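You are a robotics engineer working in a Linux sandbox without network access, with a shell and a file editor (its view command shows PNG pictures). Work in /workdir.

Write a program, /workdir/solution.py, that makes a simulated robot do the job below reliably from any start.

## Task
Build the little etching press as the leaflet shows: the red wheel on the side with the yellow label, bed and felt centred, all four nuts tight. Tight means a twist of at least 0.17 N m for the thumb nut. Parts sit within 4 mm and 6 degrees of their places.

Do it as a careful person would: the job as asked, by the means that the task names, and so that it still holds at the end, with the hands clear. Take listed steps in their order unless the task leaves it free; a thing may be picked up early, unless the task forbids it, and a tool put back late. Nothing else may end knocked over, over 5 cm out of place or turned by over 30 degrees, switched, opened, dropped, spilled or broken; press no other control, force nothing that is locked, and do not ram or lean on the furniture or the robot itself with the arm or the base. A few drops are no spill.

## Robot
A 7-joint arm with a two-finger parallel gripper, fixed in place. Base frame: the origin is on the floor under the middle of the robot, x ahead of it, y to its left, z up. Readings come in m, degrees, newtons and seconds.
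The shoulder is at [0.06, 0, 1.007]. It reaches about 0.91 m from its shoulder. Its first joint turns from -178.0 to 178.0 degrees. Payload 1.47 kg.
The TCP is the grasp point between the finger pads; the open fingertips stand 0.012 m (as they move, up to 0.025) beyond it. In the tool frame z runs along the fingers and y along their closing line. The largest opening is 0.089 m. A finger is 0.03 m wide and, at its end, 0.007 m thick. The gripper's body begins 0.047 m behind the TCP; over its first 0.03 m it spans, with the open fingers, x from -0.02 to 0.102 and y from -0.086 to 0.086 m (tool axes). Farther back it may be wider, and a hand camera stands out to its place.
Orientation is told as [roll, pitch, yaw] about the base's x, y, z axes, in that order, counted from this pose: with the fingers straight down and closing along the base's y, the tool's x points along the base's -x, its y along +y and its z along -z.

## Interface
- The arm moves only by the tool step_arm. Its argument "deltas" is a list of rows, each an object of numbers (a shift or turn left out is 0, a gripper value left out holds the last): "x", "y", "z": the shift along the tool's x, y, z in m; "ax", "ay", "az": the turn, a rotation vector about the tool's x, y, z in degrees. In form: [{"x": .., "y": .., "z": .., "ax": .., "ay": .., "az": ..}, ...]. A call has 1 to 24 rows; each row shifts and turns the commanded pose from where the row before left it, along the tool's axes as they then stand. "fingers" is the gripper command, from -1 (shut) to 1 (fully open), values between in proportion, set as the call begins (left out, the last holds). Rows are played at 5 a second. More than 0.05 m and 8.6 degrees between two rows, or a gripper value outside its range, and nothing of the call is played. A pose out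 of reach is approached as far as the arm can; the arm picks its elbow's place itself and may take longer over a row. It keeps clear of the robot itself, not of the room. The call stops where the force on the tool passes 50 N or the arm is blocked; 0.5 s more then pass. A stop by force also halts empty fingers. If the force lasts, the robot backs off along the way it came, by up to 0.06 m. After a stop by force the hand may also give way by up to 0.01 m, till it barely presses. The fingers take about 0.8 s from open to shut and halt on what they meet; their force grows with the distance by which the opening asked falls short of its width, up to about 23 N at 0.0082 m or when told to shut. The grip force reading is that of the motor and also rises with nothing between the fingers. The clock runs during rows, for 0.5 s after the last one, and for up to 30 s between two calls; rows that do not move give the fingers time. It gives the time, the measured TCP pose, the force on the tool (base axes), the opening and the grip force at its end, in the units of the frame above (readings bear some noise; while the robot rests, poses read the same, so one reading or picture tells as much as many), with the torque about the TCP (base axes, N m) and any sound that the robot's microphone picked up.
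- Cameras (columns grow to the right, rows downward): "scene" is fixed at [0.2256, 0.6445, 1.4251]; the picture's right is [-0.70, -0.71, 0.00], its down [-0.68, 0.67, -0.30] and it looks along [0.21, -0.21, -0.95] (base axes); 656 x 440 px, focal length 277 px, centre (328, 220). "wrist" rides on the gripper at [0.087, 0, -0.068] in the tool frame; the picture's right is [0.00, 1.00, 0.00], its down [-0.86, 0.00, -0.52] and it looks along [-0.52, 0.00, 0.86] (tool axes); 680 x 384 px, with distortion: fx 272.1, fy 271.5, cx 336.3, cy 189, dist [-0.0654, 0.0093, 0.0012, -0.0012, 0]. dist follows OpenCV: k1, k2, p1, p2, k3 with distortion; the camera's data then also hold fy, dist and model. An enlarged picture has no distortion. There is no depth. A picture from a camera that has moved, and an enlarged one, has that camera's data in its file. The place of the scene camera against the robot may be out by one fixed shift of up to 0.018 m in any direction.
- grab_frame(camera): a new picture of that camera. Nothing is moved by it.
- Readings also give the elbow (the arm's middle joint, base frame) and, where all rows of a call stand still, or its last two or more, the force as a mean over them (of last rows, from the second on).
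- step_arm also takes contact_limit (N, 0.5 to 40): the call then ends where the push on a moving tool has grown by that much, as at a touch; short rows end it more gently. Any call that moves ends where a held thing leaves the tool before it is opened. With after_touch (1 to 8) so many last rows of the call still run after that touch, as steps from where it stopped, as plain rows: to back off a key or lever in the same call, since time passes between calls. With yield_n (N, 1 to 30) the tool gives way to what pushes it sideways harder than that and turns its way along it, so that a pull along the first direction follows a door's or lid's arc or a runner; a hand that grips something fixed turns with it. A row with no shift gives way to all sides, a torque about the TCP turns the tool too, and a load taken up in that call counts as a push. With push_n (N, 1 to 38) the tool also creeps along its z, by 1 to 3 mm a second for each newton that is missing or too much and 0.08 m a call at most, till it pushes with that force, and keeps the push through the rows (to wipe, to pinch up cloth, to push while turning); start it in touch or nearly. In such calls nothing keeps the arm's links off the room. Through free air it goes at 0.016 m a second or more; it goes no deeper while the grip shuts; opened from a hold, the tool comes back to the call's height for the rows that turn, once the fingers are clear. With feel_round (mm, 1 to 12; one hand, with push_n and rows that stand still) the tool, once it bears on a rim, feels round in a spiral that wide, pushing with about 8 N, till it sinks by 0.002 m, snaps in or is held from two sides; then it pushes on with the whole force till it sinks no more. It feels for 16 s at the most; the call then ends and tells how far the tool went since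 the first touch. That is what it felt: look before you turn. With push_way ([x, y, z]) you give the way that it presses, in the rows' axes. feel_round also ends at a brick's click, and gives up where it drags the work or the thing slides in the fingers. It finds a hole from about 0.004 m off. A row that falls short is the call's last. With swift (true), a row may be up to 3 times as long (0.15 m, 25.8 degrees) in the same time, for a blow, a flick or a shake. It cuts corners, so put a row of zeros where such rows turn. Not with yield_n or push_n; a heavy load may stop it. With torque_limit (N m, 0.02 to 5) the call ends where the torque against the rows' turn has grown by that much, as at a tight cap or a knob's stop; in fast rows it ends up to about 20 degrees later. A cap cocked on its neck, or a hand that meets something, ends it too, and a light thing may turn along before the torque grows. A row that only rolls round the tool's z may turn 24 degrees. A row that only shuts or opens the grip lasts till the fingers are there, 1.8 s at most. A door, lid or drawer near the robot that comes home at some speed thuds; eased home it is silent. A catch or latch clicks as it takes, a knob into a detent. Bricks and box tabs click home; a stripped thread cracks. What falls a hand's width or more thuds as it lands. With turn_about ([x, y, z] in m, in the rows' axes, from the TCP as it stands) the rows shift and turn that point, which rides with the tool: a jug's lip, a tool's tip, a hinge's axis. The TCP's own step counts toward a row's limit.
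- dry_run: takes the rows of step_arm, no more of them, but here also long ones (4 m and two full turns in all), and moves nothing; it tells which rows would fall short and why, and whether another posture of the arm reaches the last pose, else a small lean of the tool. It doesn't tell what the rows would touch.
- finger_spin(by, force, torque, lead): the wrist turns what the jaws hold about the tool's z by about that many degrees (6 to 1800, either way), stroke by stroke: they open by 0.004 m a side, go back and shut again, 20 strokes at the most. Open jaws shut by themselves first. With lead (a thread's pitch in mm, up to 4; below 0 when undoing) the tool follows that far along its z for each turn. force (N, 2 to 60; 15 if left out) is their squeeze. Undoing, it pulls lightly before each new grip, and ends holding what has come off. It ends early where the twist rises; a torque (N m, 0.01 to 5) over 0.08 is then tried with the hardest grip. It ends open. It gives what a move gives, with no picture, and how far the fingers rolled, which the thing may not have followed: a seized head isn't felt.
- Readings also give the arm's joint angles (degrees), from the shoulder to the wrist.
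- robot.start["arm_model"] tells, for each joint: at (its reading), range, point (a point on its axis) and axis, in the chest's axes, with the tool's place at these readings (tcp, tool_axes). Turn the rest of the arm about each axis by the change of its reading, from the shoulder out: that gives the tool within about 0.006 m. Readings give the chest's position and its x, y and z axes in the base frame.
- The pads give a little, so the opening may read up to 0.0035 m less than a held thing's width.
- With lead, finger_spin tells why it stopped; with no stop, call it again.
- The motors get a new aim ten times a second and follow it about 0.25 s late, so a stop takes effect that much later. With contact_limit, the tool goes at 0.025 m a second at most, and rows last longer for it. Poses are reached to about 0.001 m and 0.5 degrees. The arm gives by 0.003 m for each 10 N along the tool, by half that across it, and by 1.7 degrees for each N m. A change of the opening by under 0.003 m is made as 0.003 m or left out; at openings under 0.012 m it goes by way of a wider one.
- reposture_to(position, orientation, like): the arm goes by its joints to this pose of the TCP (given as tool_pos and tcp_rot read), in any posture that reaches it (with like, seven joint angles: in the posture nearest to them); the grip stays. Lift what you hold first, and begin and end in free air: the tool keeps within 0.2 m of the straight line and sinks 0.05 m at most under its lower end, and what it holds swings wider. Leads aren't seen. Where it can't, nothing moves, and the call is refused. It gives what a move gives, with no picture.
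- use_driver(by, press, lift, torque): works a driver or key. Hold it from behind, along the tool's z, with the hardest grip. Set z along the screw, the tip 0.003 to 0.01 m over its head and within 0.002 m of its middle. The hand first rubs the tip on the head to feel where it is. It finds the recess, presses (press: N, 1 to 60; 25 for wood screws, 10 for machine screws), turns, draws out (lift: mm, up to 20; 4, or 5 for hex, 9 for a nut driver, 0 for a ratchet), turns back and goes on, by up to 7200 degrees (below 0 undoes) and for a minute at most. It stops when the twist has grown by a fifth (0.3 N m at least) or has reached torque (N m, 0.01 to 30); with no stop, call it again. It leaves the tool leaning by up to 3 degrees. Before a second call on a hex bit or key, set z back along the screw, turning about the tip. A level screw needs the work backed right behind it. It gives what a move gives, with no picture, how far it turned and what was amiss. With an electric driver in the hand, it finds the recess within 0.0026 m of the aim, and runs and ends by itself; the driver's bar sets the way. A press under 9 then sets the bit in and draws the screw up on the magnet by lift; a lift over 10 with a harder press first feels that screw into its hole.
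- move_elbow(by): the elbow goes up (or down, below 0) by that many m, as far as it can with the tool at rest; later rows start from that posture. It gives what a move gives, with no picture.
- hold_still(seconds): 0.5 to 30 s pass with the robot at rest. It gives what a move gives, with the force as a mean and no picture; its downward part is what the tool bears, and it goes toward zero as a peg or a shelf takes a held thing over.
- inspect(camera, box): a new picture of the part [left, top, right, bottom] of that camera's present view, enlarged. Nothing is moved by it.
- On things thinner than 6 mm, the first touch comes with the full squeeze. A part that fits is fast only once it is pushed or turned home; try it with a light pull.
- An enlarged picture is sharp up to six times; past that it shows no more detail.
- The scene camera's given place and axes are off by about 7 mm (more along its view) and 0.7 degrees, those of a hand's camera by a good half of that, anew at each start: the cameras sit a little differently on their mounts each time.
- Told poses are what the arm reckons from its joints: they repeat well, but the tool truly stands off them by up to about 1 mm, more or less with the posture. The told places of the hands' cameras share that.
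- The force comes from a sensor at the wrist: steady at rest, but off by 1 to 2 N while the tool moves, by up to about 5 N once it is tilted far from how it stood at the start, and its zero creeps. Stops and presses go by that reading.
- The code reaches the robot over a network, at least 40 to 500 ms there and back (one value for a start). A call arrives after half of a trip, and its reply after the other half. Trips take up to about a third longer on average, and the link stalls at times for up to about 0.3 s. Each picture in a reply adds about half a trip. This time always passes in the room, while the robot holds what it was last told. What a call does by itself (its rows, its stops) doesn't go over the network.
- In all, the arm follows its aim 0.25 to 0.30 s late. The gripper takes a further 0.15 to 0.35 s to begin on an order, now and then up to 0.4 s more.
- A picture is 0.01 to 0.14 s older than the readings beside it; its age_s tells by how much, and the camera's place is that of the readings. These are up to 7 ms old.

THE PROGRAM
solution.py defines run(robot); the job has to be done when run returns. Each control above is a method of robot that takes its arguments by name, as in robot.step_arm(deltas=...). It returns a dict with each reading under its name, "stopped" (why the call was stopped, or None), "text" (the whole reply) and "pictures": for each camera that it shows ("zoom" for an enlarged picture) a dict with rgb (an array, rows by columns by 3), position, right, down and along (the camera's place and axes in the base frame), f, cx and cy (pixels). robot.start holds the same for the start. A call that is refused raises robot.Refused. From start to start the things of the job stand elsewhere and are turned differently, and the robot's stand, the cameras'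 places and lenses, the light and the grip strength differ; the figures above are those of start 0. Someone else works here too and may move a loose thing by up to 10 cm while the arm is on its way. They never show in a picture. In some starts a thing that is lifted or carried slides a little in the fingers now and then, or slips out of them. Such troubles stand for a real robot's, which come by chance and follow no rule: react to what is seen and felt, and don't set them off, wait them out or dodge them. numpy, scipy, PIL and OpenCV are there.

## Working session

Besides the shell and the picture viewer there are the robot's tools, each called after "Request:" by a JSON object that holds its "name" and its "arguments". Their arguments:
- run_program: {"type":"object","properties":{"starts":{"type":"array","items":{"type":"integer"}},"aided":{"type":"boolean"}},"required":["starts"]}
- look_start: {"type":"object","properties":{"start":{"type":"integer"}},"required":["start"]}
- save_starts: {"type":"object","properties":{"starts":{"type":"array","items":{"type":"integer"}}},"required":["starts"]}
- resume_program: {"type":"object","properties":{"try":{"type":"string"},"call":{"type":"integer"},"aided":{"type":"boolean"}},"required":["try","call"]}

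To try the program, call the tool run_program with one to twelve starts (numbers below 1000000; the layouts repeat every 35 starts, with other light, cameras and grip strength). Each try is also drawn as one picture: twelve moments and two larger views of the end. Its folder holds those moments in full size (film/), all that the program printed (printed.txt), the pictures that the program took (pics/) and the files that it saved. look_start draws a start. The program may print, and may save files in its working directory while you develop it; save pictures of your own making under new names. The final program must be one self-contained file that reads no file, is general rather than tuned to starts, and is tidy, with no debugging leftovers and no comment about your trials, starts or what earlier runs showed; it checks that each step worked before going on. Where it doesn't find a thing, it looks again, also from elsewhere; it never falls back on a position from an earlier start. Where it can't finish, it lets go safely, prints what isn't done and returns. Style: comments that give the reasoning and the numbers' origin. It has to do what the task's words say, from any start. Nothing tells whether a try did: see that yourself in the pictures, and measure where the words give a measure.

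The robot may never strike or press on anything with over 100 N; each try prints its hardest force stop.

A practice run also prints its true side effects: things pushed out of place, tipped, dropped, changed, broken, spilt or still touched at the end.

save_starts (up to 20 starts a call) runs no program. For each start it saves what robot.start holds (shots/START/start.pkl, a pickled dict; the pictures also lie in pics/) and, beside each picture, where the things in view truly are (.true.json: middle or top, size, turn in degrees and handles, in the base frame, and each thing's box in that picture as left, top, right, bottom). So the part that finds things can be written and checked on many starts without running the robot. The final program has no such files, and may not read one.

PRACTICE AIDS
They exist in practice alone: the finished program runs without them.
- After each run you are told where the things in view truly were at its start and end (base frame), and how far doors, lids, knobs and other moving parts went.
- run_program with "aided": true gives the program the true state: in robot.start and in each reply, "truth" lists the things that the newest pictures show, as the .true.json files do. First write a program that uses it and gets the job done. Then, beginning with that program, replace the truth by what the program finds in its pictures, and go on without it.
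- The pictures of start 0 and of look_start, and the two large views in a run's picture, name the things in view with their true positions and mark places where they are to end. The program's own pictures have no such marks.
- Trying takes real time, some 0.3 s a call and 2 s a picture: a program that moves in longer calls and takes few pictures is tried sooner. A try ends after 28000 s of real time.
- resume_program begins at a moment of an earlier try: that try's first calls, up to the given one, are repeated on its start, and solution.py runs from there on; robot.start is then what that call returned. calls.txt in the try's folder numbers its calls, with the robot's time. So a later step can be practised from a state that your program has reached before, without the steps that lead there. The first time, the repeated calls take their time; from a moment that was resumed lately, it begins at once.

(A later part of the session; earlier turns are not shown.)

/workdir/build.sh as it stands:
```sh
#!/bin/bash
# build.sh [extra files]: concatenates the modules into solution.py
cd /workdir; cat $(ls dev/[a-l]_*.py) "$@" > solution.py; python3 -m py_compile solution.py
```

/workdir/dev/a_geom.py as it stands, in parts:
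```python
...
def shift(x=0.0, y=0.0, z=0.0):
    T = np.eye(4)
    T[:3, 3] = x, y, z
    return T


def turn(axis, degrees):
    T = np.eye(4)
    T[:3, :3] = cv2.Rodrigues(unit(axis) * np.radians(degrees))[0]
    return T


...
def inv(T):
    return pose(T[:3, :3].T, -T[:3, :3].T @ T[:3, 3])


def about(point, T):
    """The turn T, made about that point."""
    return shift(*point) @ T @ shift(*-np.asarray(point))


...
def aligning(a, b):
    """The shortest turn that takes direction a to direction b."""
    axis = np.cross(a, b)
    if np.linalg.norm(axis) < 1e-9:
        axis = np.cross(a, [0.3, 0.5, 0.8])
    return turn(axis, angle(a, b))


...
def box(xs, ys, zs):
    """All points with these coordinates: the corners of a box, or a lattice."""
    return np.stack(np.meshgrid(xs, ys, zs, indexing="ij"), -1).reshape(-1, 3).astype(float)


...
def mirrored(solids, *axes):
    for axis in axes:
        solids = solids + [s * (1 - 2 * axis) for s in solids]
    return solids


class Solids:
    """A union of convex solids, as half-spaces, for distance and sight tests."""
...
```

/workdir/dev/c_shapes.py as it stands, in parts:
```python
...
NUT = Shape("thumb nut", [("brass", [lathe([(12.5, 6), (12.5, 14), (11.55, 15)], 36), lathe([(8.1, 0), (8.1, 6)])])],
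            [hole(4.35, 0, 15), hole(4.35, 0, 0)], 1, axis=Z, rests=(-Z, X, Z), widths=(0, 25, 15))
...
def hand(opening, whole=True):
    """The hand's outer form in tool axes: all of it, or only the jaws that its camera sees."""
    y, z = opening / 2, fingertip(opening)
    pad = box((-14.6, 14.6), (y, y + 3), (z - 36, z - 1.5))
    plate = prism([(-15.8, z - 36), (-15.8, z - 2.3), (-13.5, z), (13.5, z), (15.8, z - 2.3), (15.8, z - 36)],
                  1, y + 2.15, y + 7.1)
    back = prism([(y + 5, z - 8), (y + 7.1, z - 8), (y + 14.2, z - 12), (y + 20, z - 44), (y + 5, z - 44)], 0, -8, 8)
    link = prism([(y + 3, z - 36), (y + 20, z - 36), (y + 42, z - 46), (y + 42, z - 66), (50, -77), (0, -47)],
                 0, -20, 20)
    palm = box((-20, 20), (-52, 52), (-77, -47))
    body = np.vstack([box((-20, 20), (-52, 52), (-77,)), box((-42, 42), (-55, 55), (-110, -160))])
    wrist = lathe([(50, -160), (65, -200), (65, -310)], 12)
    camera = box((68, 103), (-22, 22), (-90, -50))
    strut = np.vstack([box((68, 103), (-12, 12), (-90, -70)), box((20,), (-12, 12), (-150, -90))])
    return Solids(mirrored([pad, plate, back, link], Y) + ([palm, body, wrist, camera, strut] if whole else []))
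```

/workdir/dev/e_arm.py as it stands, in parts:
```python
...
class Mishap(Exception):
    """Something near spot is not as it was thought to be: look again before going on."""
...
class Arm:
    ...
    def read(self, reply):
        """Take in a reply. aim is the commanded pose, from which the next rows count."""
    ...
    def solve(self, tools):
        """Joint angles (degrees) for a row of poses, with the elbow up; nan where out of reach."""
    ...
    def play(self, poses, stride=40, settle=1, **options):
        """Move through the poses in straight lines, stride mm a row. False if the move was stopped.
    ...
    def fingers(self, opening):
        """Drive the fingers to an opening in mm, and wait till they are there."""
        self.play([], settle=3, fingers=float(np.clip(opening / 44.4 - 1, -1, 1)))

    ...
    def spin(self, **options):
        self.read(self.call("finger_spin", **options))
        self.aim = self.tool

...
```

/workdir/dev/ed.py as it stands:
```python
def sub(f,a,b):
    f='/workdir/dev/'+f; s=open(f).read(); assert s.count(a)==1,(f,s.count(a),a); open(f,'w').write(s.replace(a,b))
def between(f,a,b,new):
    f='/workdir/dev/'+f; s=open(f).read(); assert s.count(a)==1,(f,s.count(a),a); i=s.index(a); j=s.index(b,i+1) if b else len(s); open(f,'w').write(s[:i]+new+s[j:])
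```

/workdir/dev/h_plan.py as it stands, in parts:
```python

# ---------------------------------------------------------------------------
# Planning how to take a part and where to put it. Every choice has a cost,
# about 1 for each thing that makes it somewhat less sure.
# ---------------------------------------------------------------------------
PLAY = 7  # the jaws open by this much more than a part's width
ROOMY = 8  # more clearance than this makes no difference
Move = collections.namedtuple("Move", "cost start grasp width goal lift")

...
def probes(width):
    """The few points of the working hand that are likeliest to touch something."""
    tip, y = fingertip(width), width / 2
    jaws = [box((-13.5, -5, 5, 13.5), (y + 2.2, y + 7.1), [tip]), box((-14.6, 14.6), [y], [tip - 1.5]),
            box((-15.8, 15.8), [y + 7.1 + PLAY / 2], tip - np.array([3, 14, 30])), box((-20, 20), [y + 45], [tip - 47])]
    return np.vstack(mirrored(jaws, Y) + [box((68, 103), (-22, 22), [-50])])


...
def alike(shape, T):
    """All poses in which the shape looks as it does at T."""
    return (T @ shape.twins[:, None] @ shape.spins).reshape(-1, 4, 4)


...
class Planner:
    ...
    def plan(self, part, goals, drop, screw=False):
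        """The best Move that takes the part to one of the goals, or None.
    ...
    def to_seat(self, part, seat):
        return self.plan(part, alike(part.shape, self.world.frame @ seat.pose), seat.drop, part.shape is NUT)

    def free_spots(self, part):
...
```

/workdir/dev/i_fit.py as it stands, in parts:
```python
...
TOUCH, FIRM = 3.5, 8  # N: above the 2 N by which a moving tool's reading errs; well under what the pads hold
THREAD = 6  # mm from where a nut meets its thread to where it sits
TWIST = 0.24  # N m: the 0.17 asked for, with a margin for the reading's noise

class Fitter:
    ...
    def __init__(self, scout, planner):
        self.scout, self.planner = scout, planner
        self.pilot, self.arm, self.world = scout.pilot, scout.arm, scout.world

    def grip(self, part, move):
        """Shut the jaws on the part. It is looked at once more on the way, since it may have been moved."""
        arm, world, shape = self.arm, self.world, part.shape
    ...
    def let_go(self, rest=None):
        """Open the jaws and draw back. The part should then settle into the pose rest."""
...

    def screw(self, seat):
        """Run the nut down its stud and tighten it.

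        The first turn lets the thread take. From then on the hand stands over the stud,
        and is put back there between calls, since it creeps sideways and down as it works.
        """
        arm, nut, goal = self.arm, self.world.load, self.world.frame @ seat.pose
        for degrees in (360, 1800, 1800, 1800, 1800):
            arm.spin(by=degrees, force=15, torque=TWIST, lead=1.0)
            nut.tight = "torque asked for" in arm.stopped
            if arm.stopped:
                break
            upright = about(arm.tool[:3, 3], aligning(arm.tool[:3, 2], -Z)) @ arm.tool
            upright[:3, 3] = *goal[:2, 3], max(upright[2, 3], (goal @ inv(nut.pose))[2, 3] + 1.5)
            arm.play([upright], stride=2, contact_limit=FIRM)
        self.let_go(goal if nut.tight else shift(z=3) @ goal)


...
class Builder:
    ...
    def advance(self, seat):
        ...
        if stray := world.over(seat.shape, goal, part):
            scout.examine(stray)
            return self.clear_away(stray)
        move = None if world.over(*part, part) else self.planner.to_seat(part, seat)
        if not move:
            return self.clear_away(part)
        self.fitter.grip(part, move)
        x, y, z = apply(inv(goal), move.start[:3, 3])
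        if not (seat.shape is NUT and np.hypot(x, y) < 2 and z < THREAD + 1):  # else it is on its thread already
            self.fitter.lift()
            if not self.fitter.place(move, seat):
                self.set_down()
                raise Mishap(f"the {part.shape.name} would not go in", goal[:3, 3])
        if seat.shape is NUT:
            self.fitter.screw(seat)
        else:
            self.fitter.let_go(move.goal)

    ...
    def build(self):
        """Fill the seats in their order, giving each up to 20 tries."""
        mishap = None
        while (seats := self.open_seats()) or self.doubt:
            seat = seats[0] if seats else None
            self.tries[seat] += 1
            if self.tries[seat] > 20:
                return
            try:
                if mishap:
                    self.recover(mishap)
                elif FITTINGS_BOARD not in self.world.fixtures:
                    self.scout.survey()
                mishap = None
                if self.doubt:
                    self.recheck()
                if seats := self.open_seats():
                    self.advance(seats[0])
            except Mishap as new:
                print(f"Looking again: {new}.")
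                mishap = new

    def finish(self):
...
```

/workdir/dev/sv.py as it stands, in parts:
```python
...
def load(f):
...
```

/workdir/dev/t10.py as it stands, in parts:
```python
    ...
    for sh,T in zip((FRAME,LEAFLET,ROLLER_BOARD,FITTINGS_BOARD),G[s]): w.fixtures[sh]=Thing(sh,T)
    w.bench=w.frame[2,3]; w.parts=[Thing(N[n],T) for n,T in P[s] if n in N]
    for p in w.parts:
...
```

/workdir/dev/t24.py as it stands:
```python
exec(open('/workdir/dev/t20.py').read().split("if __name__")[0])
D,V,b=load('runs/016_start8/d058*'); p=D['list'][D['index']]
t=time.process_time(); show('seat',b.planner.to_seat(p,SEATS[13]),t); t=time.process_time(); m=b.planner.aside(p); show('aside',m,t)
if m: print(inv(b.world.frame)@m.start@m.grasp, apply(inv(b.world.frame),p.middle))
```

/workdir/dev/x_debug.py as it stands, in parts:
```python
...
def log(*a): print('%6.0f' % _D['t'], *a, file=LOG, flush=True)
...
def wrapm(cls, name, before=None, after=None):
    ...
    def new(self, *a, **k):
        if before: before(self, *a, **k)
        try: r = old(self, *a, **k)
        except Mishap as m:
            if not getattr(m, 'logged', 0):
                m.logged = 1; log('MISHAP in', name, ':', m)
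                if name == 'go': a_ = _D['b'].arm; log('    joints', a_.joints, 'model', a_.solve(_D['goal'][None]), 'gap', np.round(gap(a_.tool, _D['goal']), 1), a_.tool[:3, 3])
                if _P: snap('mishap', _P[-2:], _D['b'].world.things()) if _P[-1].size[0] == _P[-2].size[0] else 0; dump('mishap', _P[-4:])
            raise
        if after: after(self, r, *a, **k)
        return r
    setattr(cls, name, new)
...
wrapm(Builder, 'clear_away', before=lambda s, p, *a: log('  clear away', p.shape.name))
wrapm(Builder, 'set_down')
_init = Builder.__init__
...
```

```bash
cd /workdir && sed -i "s#f='/workdir/dev/'+f;#f='/workdir/dev/'+f.replace('dev/','');#g" dev/ed.py && python3 - <<'EOF'
exec(open('dev/ed.py').read())
sub('dev/c_shapes.py','''    return Solids(mirrored([pad, plate, back, link], Y) + ([palm, body, wrist, camera, strut] if whole else []))''',
'''    socket = box((-60, -20), (-19, 19), (-120, -77))  # the dark box opposite the camera
    return Solids(mirrored([pad, plate, back, link], Y) + ([palm, body, wrist, camera, strut, socket] if whole else []))''')
sub('dev/h_plan.py','''[box((68, 103), (-22, 22), [-50])])''','''[box((68, 103), (-22, 22), [-50]), box((-60, -40), (-19, 0, 19), [-77])])''')
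sub('dev/h_plan.py','''        return self.plan(part, alike(part.shape, self.world.frame @ seat.pose), seat.drop, part.shape is NUT)
''','''        """The Move that puts the part in its seat. A nut gets there with the wrist wound back."""
        move = self.plan(part, alike(part.shape, self.world.frame @ seat.pose), seat.drop, part.shape is NUT)
        if move and part.shape is NUT:
            roll = self.arm.solve((move.goal @ move.grasp)[None])[0, 6]
            move = move._replace(goal=move.goal @ turn(Z, roll - WOUND_BACK))
        return move
''')
sub('dev/h_plan.py','''Move = collections''','''WOUND_BACK = -60  # the last joint's angle from which a long stroke on a nut stays clear of its stop at 178
Move = collections''')
between('dev/i_fit.py','    def screw(self, seat):','''

# ---------------------------------------------------------------------------
# The job''','''    def wind_back(self, goal):
        """Put the open jaws back over the nut's stud, since they creep as they work, and roll them back."""
        arm = self.arm
        tool = about(arm.tool[:3, 3], aligning(arm.tool[:3, 2], -Z)) @ arm.tool
        tool[:3, 3] = *goal[:2, 3], max(tool[2, 3], (goal @ inv(self.world.load.pose))[2, 3] + 1.5)
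        rolls = np.linspace(0, WOUND_BACK - arm.joints[6], 4)
        arm.play([tool @ turn(Z, roll) for roll in rolls], stride=2, contact_limit=FIRM)

    def screw(self, seat, threaded):
        """Run the nut down its stud and tighten it.

        One turn lets the thread take; five more, which need two calls, bring the nut down.
        A light grip may slide round a nut that sits, so the hardest is used toward the end.
        """
        arm, nut, goal = self.arm, self.world.load, self.world.frame @ seat.pose
        self.screwings[seat] += 1
        twist = TWISTS[self.screwings[seat] > 3]
        if threaded:
            arm.fingers(nut.width + PLAY)
        else:
            arm.spin(by=360, force=15, torque=twist, lead=1.0)
        for force in (60 if threaded else 15, 60, 60):
            if not arm.stopped:
                self.wind_back(goal)
                arm.spin(by=1800, force=force, torque=twist, lead=1.0)
        nut.tight = "rose to the torque asked for" in arm.stopped
        self.let_go(goal if nut.tight else shift(z=3) @ goal)
''')
sub('dev/i_fit.py','''TWIST = 0.24  # N m: the 0.17 asked for, with a margin for the reading's noise''','''TWISTS = 0.24, 0.19  # N m: the 0.17 asked for with a wide margin; and with a small one, for pads that slide''')
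sub('dev/i_fit.py','''        self.pilot, self.arm, self.world = scout.pilot, scout.arm, scout.world

    def grip''','''        self.pilot, self.arm, self.world = scout.pilot, scout.arm, scout.world
        self.screwings = collections.Counter()

    def grip''')
sub('dev/i_fit.py','''        if not (seat.shape is NUT and np.hypot(x, y) < 2 and z < THREAD + 1):  # else it is on its thread already
''','''        threaded = seat.shape is NUT and np.hypot(x, y) < 2 and z < THREAD + 1
        if not threaded:
''')
sub('dev/i_fit.py','self.fitter.screw(seat)','self.fitter.screw(seat, threaded)')
sub('dev/i_fit.py','''            except Mishap as new:
                print(f"Looking again: {new}.")
                mishap = new
''','''            except Exception as error:  # a sum that fails on an odd picture is a reason to look again, too
                mishap = error if isinstance(error, Mishap) else Mishap(repr(error))
                print(f"Looking again: {mishap}.")
''')
sub('dev/x_debug.py','''            raise
        if after:''','''            raise
        except Exception as m:
            if not getattr(m, 'logged', 0): m.logged = 1; log('Error', traceback.format_exc())
            raise
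        if after:''')
sub('dev/x_debug.py','''wrapm(Builder, 'set_down')''','''wrapm(Builder, 'set_down'); wrapm(Builder, 'recover'); wrapm(Builder, 'recheck'); wrapm(Scout, 'survey')''')
EOF
python3 dev/t24.py; sed -i "s/w.bench=w.frame\[2,3\];/w.bench=w.frame[2,3]; w.top=box((-550,550),(-330,150),[0]);/" dev/t10.py; python3 dev/t10.py 0 6 8 | cut -c1-120
```

```text
seat None 0.2s
aside c1.9 w25 tip[ 7.5  0.  12.8] lean 0 0 lift 0 goal [495. 169. 762.] up [-0.87 -0.5   0.  ] 9.9s
[[ -0.26   0.97   0.   -43.43]
 [  0.97   0.26  -0.   133.53]
 [ -0.     0.    -1.    29.41]
 [  0.     0.     0.     1.  ]] [-44.8  138.69  11.59]
drive roller 7888 1.02 0.1
bed 29008 1.02 0.4
felt 28380 1.02 0.3
top roller 8088 1.02 0.1
bearing 23804 1.11 0.4
pressure block 23728 1.13 0.4
yoke bar 39016 1.02 0.7
thumb nut 11148 1.02 0.2
0 bearing c4.0 w17 tip[-2.5  0.   8.3] lean 0 0 lift 12 3.7
0 bearing c3.9 w17 tip[-0.   0.   8.3] lean 0 0 lift 12 3.9
0 drive roller c3.6 w26 tip[ 0.  -0.1  6.5] lean 0 0 lift 0 0.8
0 bed c9.2 w54 tip[74.1  0.  -0.6] lean 14 15 lift 6 2.7
   aside c4.7 w52 tip[ 7.3  0.  -0.5] lean 7 7 lift 4 3.4
0 felt c10.9 w52 tip[-57.5   0.   -0.5] lean 0 0 lift 2 4.9
0 top roller c2.6 w26 tip[ 0.  10.   7.4] lean 0 0 lift 0 0.2
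0 pressure block c2.1 w17 tip[0.  0.  6.8] lean 0 0 lift 1 1.2
0 pressure block c2.1 w17 tip[0.  0.  6.8] lean 0 0 lift 1 0.6
0 yoke bar c2.3 w72 tip[ 0.  -5.  -1.4] lean 0 0 lift 2 0.9
0 yoke bar c2.3 w72 tip[ 0.  -0.  -1.4] lean 0 0 lift 2 0.9
0 thumb nut c1.7 w25 tip[0. 0. 5.] lean 0 0 lift 0 0.1
0 thumb nut c1.7 w25 tip[0. 0. 5.] lean 0 0 lift 0 0.1
0 thumb nut c1.7 w25 tip[0. 0. 5.] lean 0 0 lift 0 0.0
0 thumb nut c1.6 w25 tip[0. 0. 5.] lean 0 0 lift 0 0.1
6 bearing c4.1 w17 tip[-0.   0.   8.3] lean 0 0 lift 12 3.2
6 bearing c3.9 w17 tip[-0.   0.   8.3] lean 0 0 lift 12 3.6
6 drive roller c1.4 w26 tip[ 0.  -0.1 -9.5] lean 0 0 lift 0 0.1
6 bed c6.5 w54 tip[57.5  0.  -0.3] lean 0 0 lift 6 5.1
6 felt c6.2 w52 tip[-52.3   0.   -3.2] lean 7 7 lift 5 4.0
6 top roller c1.5 w26 tip[ 0.  -0.  -8.9] lean 0 0 lift 0 0.1
6 pressure block c2.2 w17 tip[-0.   0.   8.3] lean 0 0 lift 0 0.6
6 pressure block c2.2 w17 tip[-0.   0.   8.3] lean 0 0 lift 0 0.6
6 yoke bar c2.9 w72 tip[ 0.  -5.   0.1] lean 0 0 lift 1 0.5
6 yoke bar c3.7 w14 tip[-35.    0.   -1.4] lean 5 0 lift 0 1.4
6 thumb nut c1.5 w25 tip[0.  0.  3.5] lean 0 0 lift 0 0.0
6 thumb nut c1.6 w25 tip[0.  0.  3.5] lean 0 0 lift 0 0.0
   aside c2.0 w15 tip[1.3 7.5 7.5] lean 0 0 lift 0 10.6
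   aside c4.9 w25 tip[-1.7  0.   5.9] lean 37 30 lift 2 11.8
6 thumb nut c1.7 w25 tip[0. 0. 5.] lean 0 0 lift 0 11.9
6 thumb nut c1.5 w25 tip[0.  0.  3.5] lean 0 0 lift 0 0.0
8 bearing c5.1 w17 tip[-0.   0.   8.3] lean 5 0 lift 12 3.7
8 bearing c4.4 w17 tip[-0.   0.   8.3] lean 0 0 lift 12 3.0
8 drive roller c1.4 w26 tip[ 0.  -0.1 -9.5] lean 0 0 lift 0 0.1
8 bed c6.6 w54 tip[57.5  0.  -0.3] lean 0 0 lift 6 5.1
8 felt c6.0 w52 tip[-57.5   0.   -4.9] lean 0 0 lift 5 3.1
8 top roller c1.5 w26 tip[ 0.  -0.  -8.9] lean 0 0 lift 0 0.1
8 pressure block c2.2 w17 tip[-5.   0.   6.8] lean 0 0 lift 1 0.3
8 pressure block c2.1 w17 tip[-0.   0.   8.3] lean 0 0 lift 0 0.4
8 yoke bar c2.4 w14 tip[ 2.5  0.  -1.4] lean 0 0 lift 4 1.4
8 yoke bar c2.2 w72 tip[ 0.  -0.  -1.4] lean 0 0 lift 2 1.8
8 thumb nut c2.4 w25 tip[0. 0. 5.] lean 0 0 lift 0 0.0
   aside c1.8 w25 tip[ 7.5  0.  12.8] lean 0 0 lift 0 10.3
   aside c4.8 w25 tip[-1.7  0.   5.9] lean 37 30 lift 2 11.5
8 thumb nut c1.6 w25 tip[0. 0. 5.] lean 0 0 lift 0 11.5
8 thumb nut c2.0 w25 tip[0.  0.  3.5] lean 0 0 lift 0 0.0
8 thumb nut c1.7 w25 tip[0. 0. 5.] lean 0 0 lift 0 0.0
```

```bash
cd /workdir && ./build.sh dev/x_debug.py && python3 -c "import ast;ast.parse(open('solution.py').read())"
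```

```text
(no output)
```

Request:
{"name": "run_program", "arguments": {"starts": [8,1,3,10,11,12,15,19], "aided": true}}

```text
start 8: the program ran to its end; ended at 3843 s after 833 calls; force stops 0; side effects: none; picture: runs/017_start8/film.png
truly, at the start (base frame, m): press frame middle [0.226, 0.4, 0.795], turned -148.0 degrees; drive roller middle [0.13, 0.476, 0.778], turned -48.0 degrees; press bed middle [0.122, 0.628, 0.76], turned -48.0 degrees; felt pad middle [0.024, 0.579, 0.758], turned -48.0 degrees; top roller middle [0.086, 0.511, 0.77], turned -48.0 degrees; brass bearing middle [0.27, 0.26, 0.748], turned -27.0 degrees; pressure block middle [0.442, 0.213, 0.756], turned -135.0 degrees; yoke bar middle [0.441, 0.304, 0.761], turned -45.0 degrees; brass bearing middle [0.496, 0.206, 0.756], turned -49.0 degrees; pressure block middle [0.514, 0.071, 0.748], turned 47.0 degrees; yoke bar middle [0.516, 0.229, 0.761], turned -45.0 degrees; thumb nut middle [0.328, 0.231, 0.755], turned -45.0 degrees; thumb nut middle [0.337, 0.306, 0.752], turned -132.0 degrees; thumb nut middle [0.385, 0.202, 0.755], turned -141.0 degrees; thumb nut middle [0.549, 0.11, 0.747], turned -144.0 degrees; press leaflet middle [0.418, 0.546, 0.873], turned -45.0 degrees
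truly, at the end (base frame, m): press frame middle [0.226, 0.4, 0.795], turned -148.0 degrees; drive roller middle [0.22, 0.41, 0.774], turned -148.0 degrees; press bed middle [0.227, 0.401, 0.79], turned 32.0 degrees; felt pad middle [0.225, 0.4, 0.794], turned -148.0 degrees; top roller middle [0.226, 0.401, 0.809], turned 32.0 degrees; brass bearing middle [0.245, 0.369, 0.77], turned 32.0 degrees; pressure block middle [0.245, 0.369, 0.824], turned -148.0 degrees; yoke bar middle [0.245, 0.369, 0.837], turned 32.0 degrees; brass bearing middle [0.206, 0.432, 0.77], turned -148.0 degrees; pressure block middle [0.206, 0.432, 0.824], turned 32.0 degrees; yoke bar middle [0.206, 0.432, 0.837], turned 32.0 degrees; thumb nut middle [0.222, 0.355, 0.849], turned 128.0 degrees; thumb nut middle [0.268, 0.383, 0.849], turned -75.0 degrees; thumb nut middle [0.229, 0.446, 0.849], turned -67.0 degrees; thumb nut middle [0.183, 0.417, 0.849], turned -61.0 degrees; press leaflet middle [0.418, 0.546, 0.873], turned -45.0 degrees
Looking again: what was taken for the thumb nut may be something else.
Looking again: a thumb nut is missing.
Looking again: a thumb nut is missing.

start 1: the program ran to its end; ended at 1806 s after 598 calls; force stops 0; side effects: none; picture: runs/017_start1/film.png
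truly, at the start (base frame, m): press frame middle [0.363, 0.502, 0.795], turned -46.0 degrees; drive roller middle [0.192, 0.544, 0.778], turned -48.0 degrees; press bed middle [0.183, 0.696, 0.76], turned -48.0 degrees; felt pad middle [0.071, 0.654, 0.758], turned -40.0 degrees; top roller middle [0.133, 0.618, 0.761], turned -42.0 degrees; brass bearing middle [0.419, 0.26, 0.756], turned -105.0 degrees; pressure block middle [0.456, 0.347, 0.756], turned -87.0 degrees; yoke bar middle [0.512, 0.375, 0.761], turned -45.0 degrees; brass bearing middle [0.518, 0.321, 0.756], turned 42.0 degrees; pressure block middle [0.675, 0.335, 0.748], turned 21.0 degrees; yoke bar middle [0.587, 0.3, 0.761], turned -45.0 degrees; thumb nut middle [0.399, 0.301, 0.755], turned -45.0 degrees; thumb nut middle [0.345, 0.336, 0.747], turned -151.0 degrees; thumb nut middle [0.48, 0.257, 0.755], turned -14.0 degrees; thumb nut middle [0.624, 0.217, 0.747], turned 77.0 degrees; roller board middle [0.152, 0.627, 0.756], turned -48.0 degrees
truly, at the end (base frame, m): press frame middle [0.364, 0.502, 0.795], turned -47.0 degrees; drive roller middle [0.356, 0.494, 0.774], turned -47.0 degrees; press bed middle [0.364, 0.501, 0.79], turned -46.0 degrees; felt pad middle [0.364, 0.503, 0.794], turned -46.0 degrees; top roller middle [0.364, 0.502, 0.809], turned -47.0 degrees; pressure block middle [0.39, 0.527, 0.824], turned 133.0 degrees; yoke bar middle [0.39, 0.527, 0.837], turned -46.0 degrees; brass bearing middle [0.39, 0.527, 0.77], turned 133.0 degrees; pressure block middle [0.337, 0.477, 0.824], turned -47.0 degrees; yoke bar middle [0.337, 0.476, 0.837], turned -47.0 degrees; thumb nut middle [0.318, 0.496, 0.849], turned -31.0 degrees; thumb nut middle [0.409, 0.507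, 0.849], turned -6.0 degrees; thumb nut middle [0.355, 0.457, 0.849], turned 165.0 degrees; thumb nut middle [0.372, 0.547, 0.849], turned 122.0 degrees; press leaflet middle [0.457, 0.639, 0.873], turned -45.0 degrees; roller board middle [0.152, 0.627, 0.756], turned -48.0 degrees
Looking again: the thumb nut has been moved.
The press is built.

start 3: the program ran to its end; ended at 2121 s after 713 calls; force stops 0; side effects: none; picture: runs/017_start3/film.png
truly, at the start (base frame, m): press frame middle [0.371, 0.424, 0.795], turned -50.0 degrees; drive roller middle [0.223, 0.4, 0.762], turned -153.0 degrees; press bed middle [0.182, 0.634, 0.76], turned -45.0 degrees; felt pad middle [0.093, 0.587, 0.758], turned -58.0 degrees; top roller middle [0.143, 0.58, 0.765], turned -157.0 degrees; brass bearing middle [0.455, 0.291, 0.756], turned 57.0 degrees; pressure block middle [0.52, 0.201, 0.756], turned -45.0 degrees; yoke bar middle [0.512, 0.304, 0.761], turned -45.0 degrees; brass bearing middle [0.481, 0.221, 0.756], turned 88.0 degrees; pressure block middle [0.615, 0.163, 0.752], turned 136.0 degrees; yoke bar middle [0.587, 0.229, 0.761], turned -45.0 degrees; thumb nut middle [0.365, 0.284, 0.747], turned -131.0 degrees; thumb nut middle [0.437, 0.192, 0.755], turned -45.0 degrees; thumb nut middle [0.475, 0.154, 0.755], turned -45.0 degrees; thumb nut middle [0.554, 0.155, 0.755], turned -81.0 degrees; press leaflet middle [0.482, 0.56, 0.873], turned -44.0 degrees
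truly, at the end (base frame, m): press frame middle [0.371, 0.424, 0.795], turned -50.0 degrees; drive roller middle [0.363, 0.416, 0.774], turned -50.0 degrees; press bed middle [0.37, 0.424, 0.79], turned -50.0 degrees; felt pad middle [0.371, 0.423, 0.794], turned -50.0 degrees; top roller middle [0.371, 0.424, 0.809], turned 130.0 degrees; brass bearing middle [0.4, 0.447, 0.77], turned 130.0 degrees; pressure block middle [0.399, 0.447, 0.824], turned -50.0 degrees; yoke bar middle [0.399, 0.447, 0.837], turned -50.0 degrees; brass bearing middle [0.342, 0.4, 0.77], turned -50.0 degrees; pressure block middle [0.342, 0.399, 0.824], turned -50.0 degrees; yoke bar middle [0.342, 0.4, 0.837], turned -50.0 degrees; thumb nut middle [0.382, 0.468, 0.849], turned -79.0 degrees; thumb nut middle [0.417, 0.426, 0.849], turned 5.0 degrees; thumb nut middle [0.325, 0.421, 0.849], turned 15.0 degrees; thumb nut middle [0.36, 0.379, 0.849], turned -28.0 degrees; press leaflet middle [0.482, 0.56, 0.873], turned -44.0 degrees
Looking again: the jaws did not get the bearing.
Looking again: the pressure block slipped from the jaws.
Looking again: the thumb nut slipped from the jaws.
The press is built.

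start 10: the program ran to its end; ended at 1828 s after 597 calls; force stops 0; side effects: none; picture: runs/017_start10/film.png
truly, at the start (base frame, m): press frame middle [0.508, 0.19, 0.795], turned -93.0 degrees; drive roller middle [0.431, 0.348, 0.778], turned -87.0 degrees; press bed middle [0.52, 0.471, 0.76], turned -87.0 degrees; felt pad middle [0.414, 0.495, 0.758], turned -87.0 degrees; top roller middle [0.419, 0.403, 0.77], turned -87.0 degrees; brass bearing middle [0.433, -0.043, 0.756], turned 173.0 degrees; pressure block middle [0.574, -0.045, 0.748], turned -70.0 degrees; yoke bar middle [0.527, 0.003, 0.761], turned -90.0 degrees; brass bearing middle [0.485, -0.101, 0.756], turned -159.0 degrees; pressure block middle [0.512, -0.213, 0.748], turned 27.0 degrees; yoke bar middle [0.527, -0.103, 0.761], turned -90.0 degrees; thumb nut middle [0.373, 0.067, 0.751], turned -35.0 degrees; thumb nut middle [0.395, -0.023, 0.755], turned -90.0 degrees; thumb nut middle [0.395, -0.077, 0.755], turned -90.0 degrees; thumb nut middle [0.428, -0.222, 0.747], turned 45.0 degrees; roller board middle [0.452, 0.437, 0.756], turned -87.0 degrees
truly, at the end (base frame, m): press frame middle [0.508, 0.19, 0.795], turned -93.0 degrees; drive roller middle [0.499, 0.191, 0.774], turned -93.0 degrees; press bed middle [0.508, 0.19, 0.79], turned -92.0 degrees; felt pad middle [0.509, 0.19, 0.794], turned 88.0 degrees; top roller middle [0.509, 0.189, 0.809], turned -93.0 degrees; pressure block middle [0.472, 0.191, 0.824], turned 87.0 degrees; yoke bar middle [0.545, 0.188, 0.837], turned -92.0 degrees; brass bearing middle [0.471, 0.192, 0.77], turned 87.0 degrees; pressure block middle [0.545, 0.188, 0.824], turned -93.0 degrees; yoke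 bar middle [0.472, 0.191, 0.837], turned -92.0 degrees; thumb nut middle [0.544, 0.161, 0.849], turned 101.0 degrees; thumb nut middle [0.472, 0.218, 0.849], turned -10.0 degrees; thumb nut middle [0.47, 0.165, 0.849], turned -107.0 degrees; thumb nut middle [0.546, 0.215, 0.849], turned 110.0 degrees; press leaflet middle [0.682, 0.19, 0.873], turned -90.0 degrees; roller board middle [0.452, 0.437, 0.756], turned -87.0 degrees
Looking again: the thumb nut has been moved.
The press is built.

start 11: the program ran to its end; ended at 1744 s after 576 calls; force stops 0; side effects: none; picture: runs/017_start11/film.png
truly, at the start (base frame, m): press frame middle [0.248, 0.385, 0.795], turned 124.0 degrees; drive roller middle [0.121, 0.476, 0.778], turned -47.0 degrees; press bed middle [0.11, 0.627, 0.76], turned -47.0 degrees; felt pad middle [0.013, 0.577, 0.758], turned -47.0 degrees; top roller middle [0.076, 0.51, 0.77], turned -47.0 degrees; brass bearing middle [0.353, 0.283, 0.756], turned -19.0 degrees; pressure block middle [0.45, 0.201, 0.756], turned -45.0 degrees; yoke bar middle [0.441, 0.304, 0.761], turned -45.0 degrees; brass bearing middle [0.421, 0.264, 0.756], turned -37.0 degrees; pressure block middle [0.458, 0.126, 0.756], turned 105.0 degrees; yoke bar middle [0.516, 0.229, 0.761], turned -45.0 degrees; thumb nut middle [0.322, 0.251, 0.755], turned 18.0 degrees; thumb nut middle [0.337, 0.191, 0.755], turned -180.0 degrees; thumb nut middle [0.417, 0.148, 0.755], turned 30.0 degrees; thumb nut middle [0.64, 0.199, 0.747], turned 65.0 degrees; roller board middle [0.079, 0.557, 0.756], turned -47.0 degrees
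truly, at the end (base frame, m): press frame middle [0.248, 0.385, 0.795], turned 124.0 degrees; drive roller middle [0.257, 0.392, 0.774], turned 125.0 degrees; press bed middle [0.247, 0.387, 0.79], turned -56.0 degrees; felt pad middle [0.247, 0.388, 0.794], turned -55.0 degrees; top roller middle [0.248, 0.385, 0.809], turned -56.0 degrees; brass bearing middle [0.218, 0.365, 0.77], turned -55.0 degrees; pressure block middle [0.218, 0.364, 0.824], turned 124.0 degrees; yoke bar middle [0.218, 0.364, 0.837], turned -56.0 degrees; pressure block middle [0.279, 0.406, 0.824], turned -56.0 degrees; yoke bar middle [0.278, 0.406, 0.837], turned -57.0 degrees; thumb nut middle [0.202, 0.387, 0.849], turned 65.0 degrees; thumb nut middle [0.294, 0.384, 0.849], turned -150.0 degrees; thumb nut middle [0.263, 0.428, 0.849], turned 105.0 degrees; thumb nut middle [0.233, 0.342, 0.849], turned -156.0 degrees; roller board middle [0.079, 0.557, 0.756], turned -47.0 degrees; press leaflet middle [0.429, 0.535, 0.873], turned -43.0 degrees
Looking again: the thumb nut slipped from the jaws.
The press is built.

start 12: the program ran to its end; ended at 1751 s after 518 calls; force stops 0; side effects: none; picture: runs/017_start12/film.png
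truly, at the start (base frame, m): press frame middle [0.296, 0.428, 0.795], turned -4.0 degrees; drive roller middle [0.158, 0.512, 0.778], turned -43.0 degrees; press bed middle [0.139, 0.663, 0.76], turned -43.0 degrees; felt pad middle [0.045, 0.608, 0.758], turned -43.0 degrees; top roller middle [0.112, 0.545, 0.77], turned -43.0 degrees; brass bearing middle [0.421, 0.319, 0.756], turned -73.0 degrees; pressure block middle [0.485, 0.236, 0.756], turned -45.0 degrees; yoke bar middle [0.477, 0.339, 0.761], turned -45.0 degrees; brass bearing middle [0.448, 0.273, 0.756], turned -45.0 degrees; pressure block middle [0.639, 0.224, 0.748], turned 153.0 degrees; yoke bar middle [0.552, 0.264, 0.761], turned -45.0 degrees; thumb nut middle [0.364, 0.266, 0.755], turned -45.0 degrees; thumb nut middle [0.393, 0.213, 0.755], turned -52.0 degrees; thumb nut middle [0.44, 0.189, 0.755], turned -45.0 degrees; thumb nut middle [0.538, 0.119, 0.747], turned 123.0 degrees; fittings board middle [0.465, 0.252, 0.748], turned -45.0 degrees
truly, at the end (base frame, m): press frame middle [0.296, 0.428, 0.795], turned -4.0 degrees; drive roller middle [0.296, 0.417, 0.774], turned -4.0 degrees; press bed middle [0.295, 0.428, 0.79], turned 176.0 degrees; felt pad middle [0.295, 0.428, 0.794], turned 176.0 degrees; top roller middle [0.297, 0.428, 0.809], turned -4.0 degrees; brass bearing middle [0.299, 0.465, 0.77], turned -4.0 degrees; pressure block middle [0.299, 0.465, 0.824], turned -4.0 degrees; yoke bar middle [0.298, 0.464, 0.837], turned -4.0 degrees; brass bearing middle [0.294, 0.391, 0.77], turned 176.0 degrees; pressure block middle [0.294, 0.391, 0.824], turned 176.0 degrees; yoke bar middle [0.294, 0.391, 0.837], turned -4.0 degrees; thumb nut middle [0.326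, 0.463, 0.849], turned 38.0 degrees; thumb nut middle [0.267, 0.393, 0.849], turned 30.0 degrees; thumb nut middle [0.321, 0.389, 0.849], turned 29.0 degrees; thumb nut middle [0.272, 0.466, 0.849], turned -99.0 degrees; press leaflet middle [0.426, 0.613, 0.873], turned -44.0 degrees
The press is built.

start 15: the program ran to its end; ended at 2424 s after 592 calls; force stops 0; side effects: none; picture: runs/017_start15/film.png
truly, at the start (base frame, m): press frame middle [0.303, 0.425, 0.795], turned -60.0 degrees; drive roller middle [0.167, 0.523, 0.778], turned -43.0 degrees; press bed middle [0.145, 0.673, 0.76], turned -43.0 degrees; felt pad middle [0.052, 0.616, 0.758], turned -43.0 degrees; top roller middle [0.058, 0.553, 0.761], turned -132.0 degrees; brass bearing middle [0.412, 0.31, 0.756], turned -45.0 degrees; pressure block middle [0.505, 0.256, 0.756], turned 152.0 degrees; yoke bar middle [0.477, 0.339, 0.761], turned -45.0 degrees; brass bearing middle [0.448, 0.273, 0.756], turned -45.0 degrees; pressure block middle [0.612, 0.181, 0.748], turned 61.0 degrees; yoke bar middle [0.552, 0.264, 0.761], turned -45.0 degrees; thumb nut middle [0.348, 0.267, 0.755], turned 164.0 degrees; thumb nut middle [0.402, 0.228, 0.755], turned -45.0 degrees; thumb nut middle [0.454, 0.206, 0.755], turned 140.0 degrees; thumb nut middle [0.516, 0.199, 0.755], turned 18.0 degrees; fittings board middle [0.465, 0.252, 0.748], turned -45.0 degrees
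truly, at the end (base frame, m): press frame middle [0.303, 0.425, 0.795], turned -61.0 degrees; drive roller middle [0.294, 0.42, 0.774], turned -61.0 degrees; press bed middle [0.303, 0.425, 0.79], turned -61.0 degrees; felt pad middle [0.303, 0.424, 0.794], turned 120.0 degrees; top roller middle [0.305, 0.425, 0.809], turned 119.0 degrees; pressure block middle [0.336, 0.443, 0.824], turned -61.0 degrees; yoke bar middle [0.335, 0.442, 0.837], turned -61.0 degrees; brass bearing middle [0.271, 0.407, 0.77], turned -61.0 degrees; pressure block middle [0.271, 0.407, 0.824], turned 119.0 degrees; yoke bar middle [0.27, 0.407, 0.837], turned -61.0 degrees; thumb nut middle [0.349, 0.42, 0.849], turned -63.0 degrees; thumb nut middle [0.258, 0.43, 0.849], turned 3.0 degrees; thumb nut middle [0.284, 0.383, 0.849], turned -170.0 degrees; thumb nut middle [0.322, 0.467, 0.849], turned 56.0 degrees; press leaflet middle [0.454, 0.581, 0.873], turned -45.0 degrees; roller board middle [0.12, 0.601, 0.756], turned -43.0 degrees
The press is built.

start 19: the program ran to its end; ended at 2007 s after 633 calls; force stops 0; side effects: none; picture: runs/017_start19/film.png
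truly, at the start (base frame, m): press frame middle [0.32, 0.519, 0.795], turned -41.0 degrees; drive roller middle [0.168, 0.59, 0.778], turned -41.0 degrees; press bed middle [0.141, 0.739, 0.76], turned -41.0 degrees; felt pad middle [0.05, 0.679, 0.758], turned -41.0 degrees; top roller middle [0.057, 0.613, 0.761], turned -138.0 degrees; brass bearing middle [0.393, 0.274, 0.756], turned 105.0 degrees; pressure block middle [0.449, 0.391, 0.756], turned 153.0 degrees; yoke bar middle [0.477, 0.41, 0.761], turned -45.0 degrees; brass bearing middle [0.448, 0.344, 0.756], turned -45.0 degrees; pressure block middle [0.544, 0.143, 0.748], turned -76.0 degrees; yoke bar middle [0.552, 0.335, 0.761], turned -45.0 degrees; thumb nut middle [0.373, 0.37, 0.755], turned 15.0 degrees; thumb nut middle [0.408, 0.32, 0.755], turned -118.0 degrees; thumb nut middle [0.427, 0.247, 0.755], turned 65.0 degrees; thumb nut middle [0.626, 0.248, 0.747], turned 66.0 degrees; fittings board middle [0.465, 0.323, 0.748], turned -45.0 degrees
truly, at the end (base frame, m): press frame middle [0.32, 0.519, 0.795], turned -41.0 degrees; drive roller middle [0.314, 0.51, 0.774], turned -41.0 degrees; press bed middle [0.321, 0.518, 0.79], turned -40.0 degrees; felt pad middle [0.321, 0.519, 0.794], turned -40.0 degrees; top roller middle [0.321, 0.52, 0.809], turned 140.0 degrees; brass bearing middle [0.297, 0.491, 0.77], turned 139.0 degrees; pressure block middle [0.345, 0.547, 0.824], turned -41.0 degrees; yoke bar middle [0.345, 0.548, 0.837], turned -41.0 degrees; brass bearing middle [0.345, 0.547, 0.77], turned -41.0 degrees; pressure block middle [0.297, 0.491, 0.824], turned -41.0 degrees; yoke bar middle [0.296, 0.491, 0.837], turned -41.0 degrees; thumb nut middle [0.365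, 0.53, 0.849], turned 123.0 degrees; thumb nut middle [0.276, 0.509, 0.849], turned -2.0 degrees; thumb nut middle [0.317, 0.474, 0.849], turned 174.0 degrees; thumb nut middle [0.324, 0.565, 0.849], turned -148.0 degrees; press leaflet middle [0.461, 0.651, 0.873], turned -45.0 degrees
Looking again: the jaws did not get the felt.
Looking again: the arm fell short of a pose.
The press is built.
```

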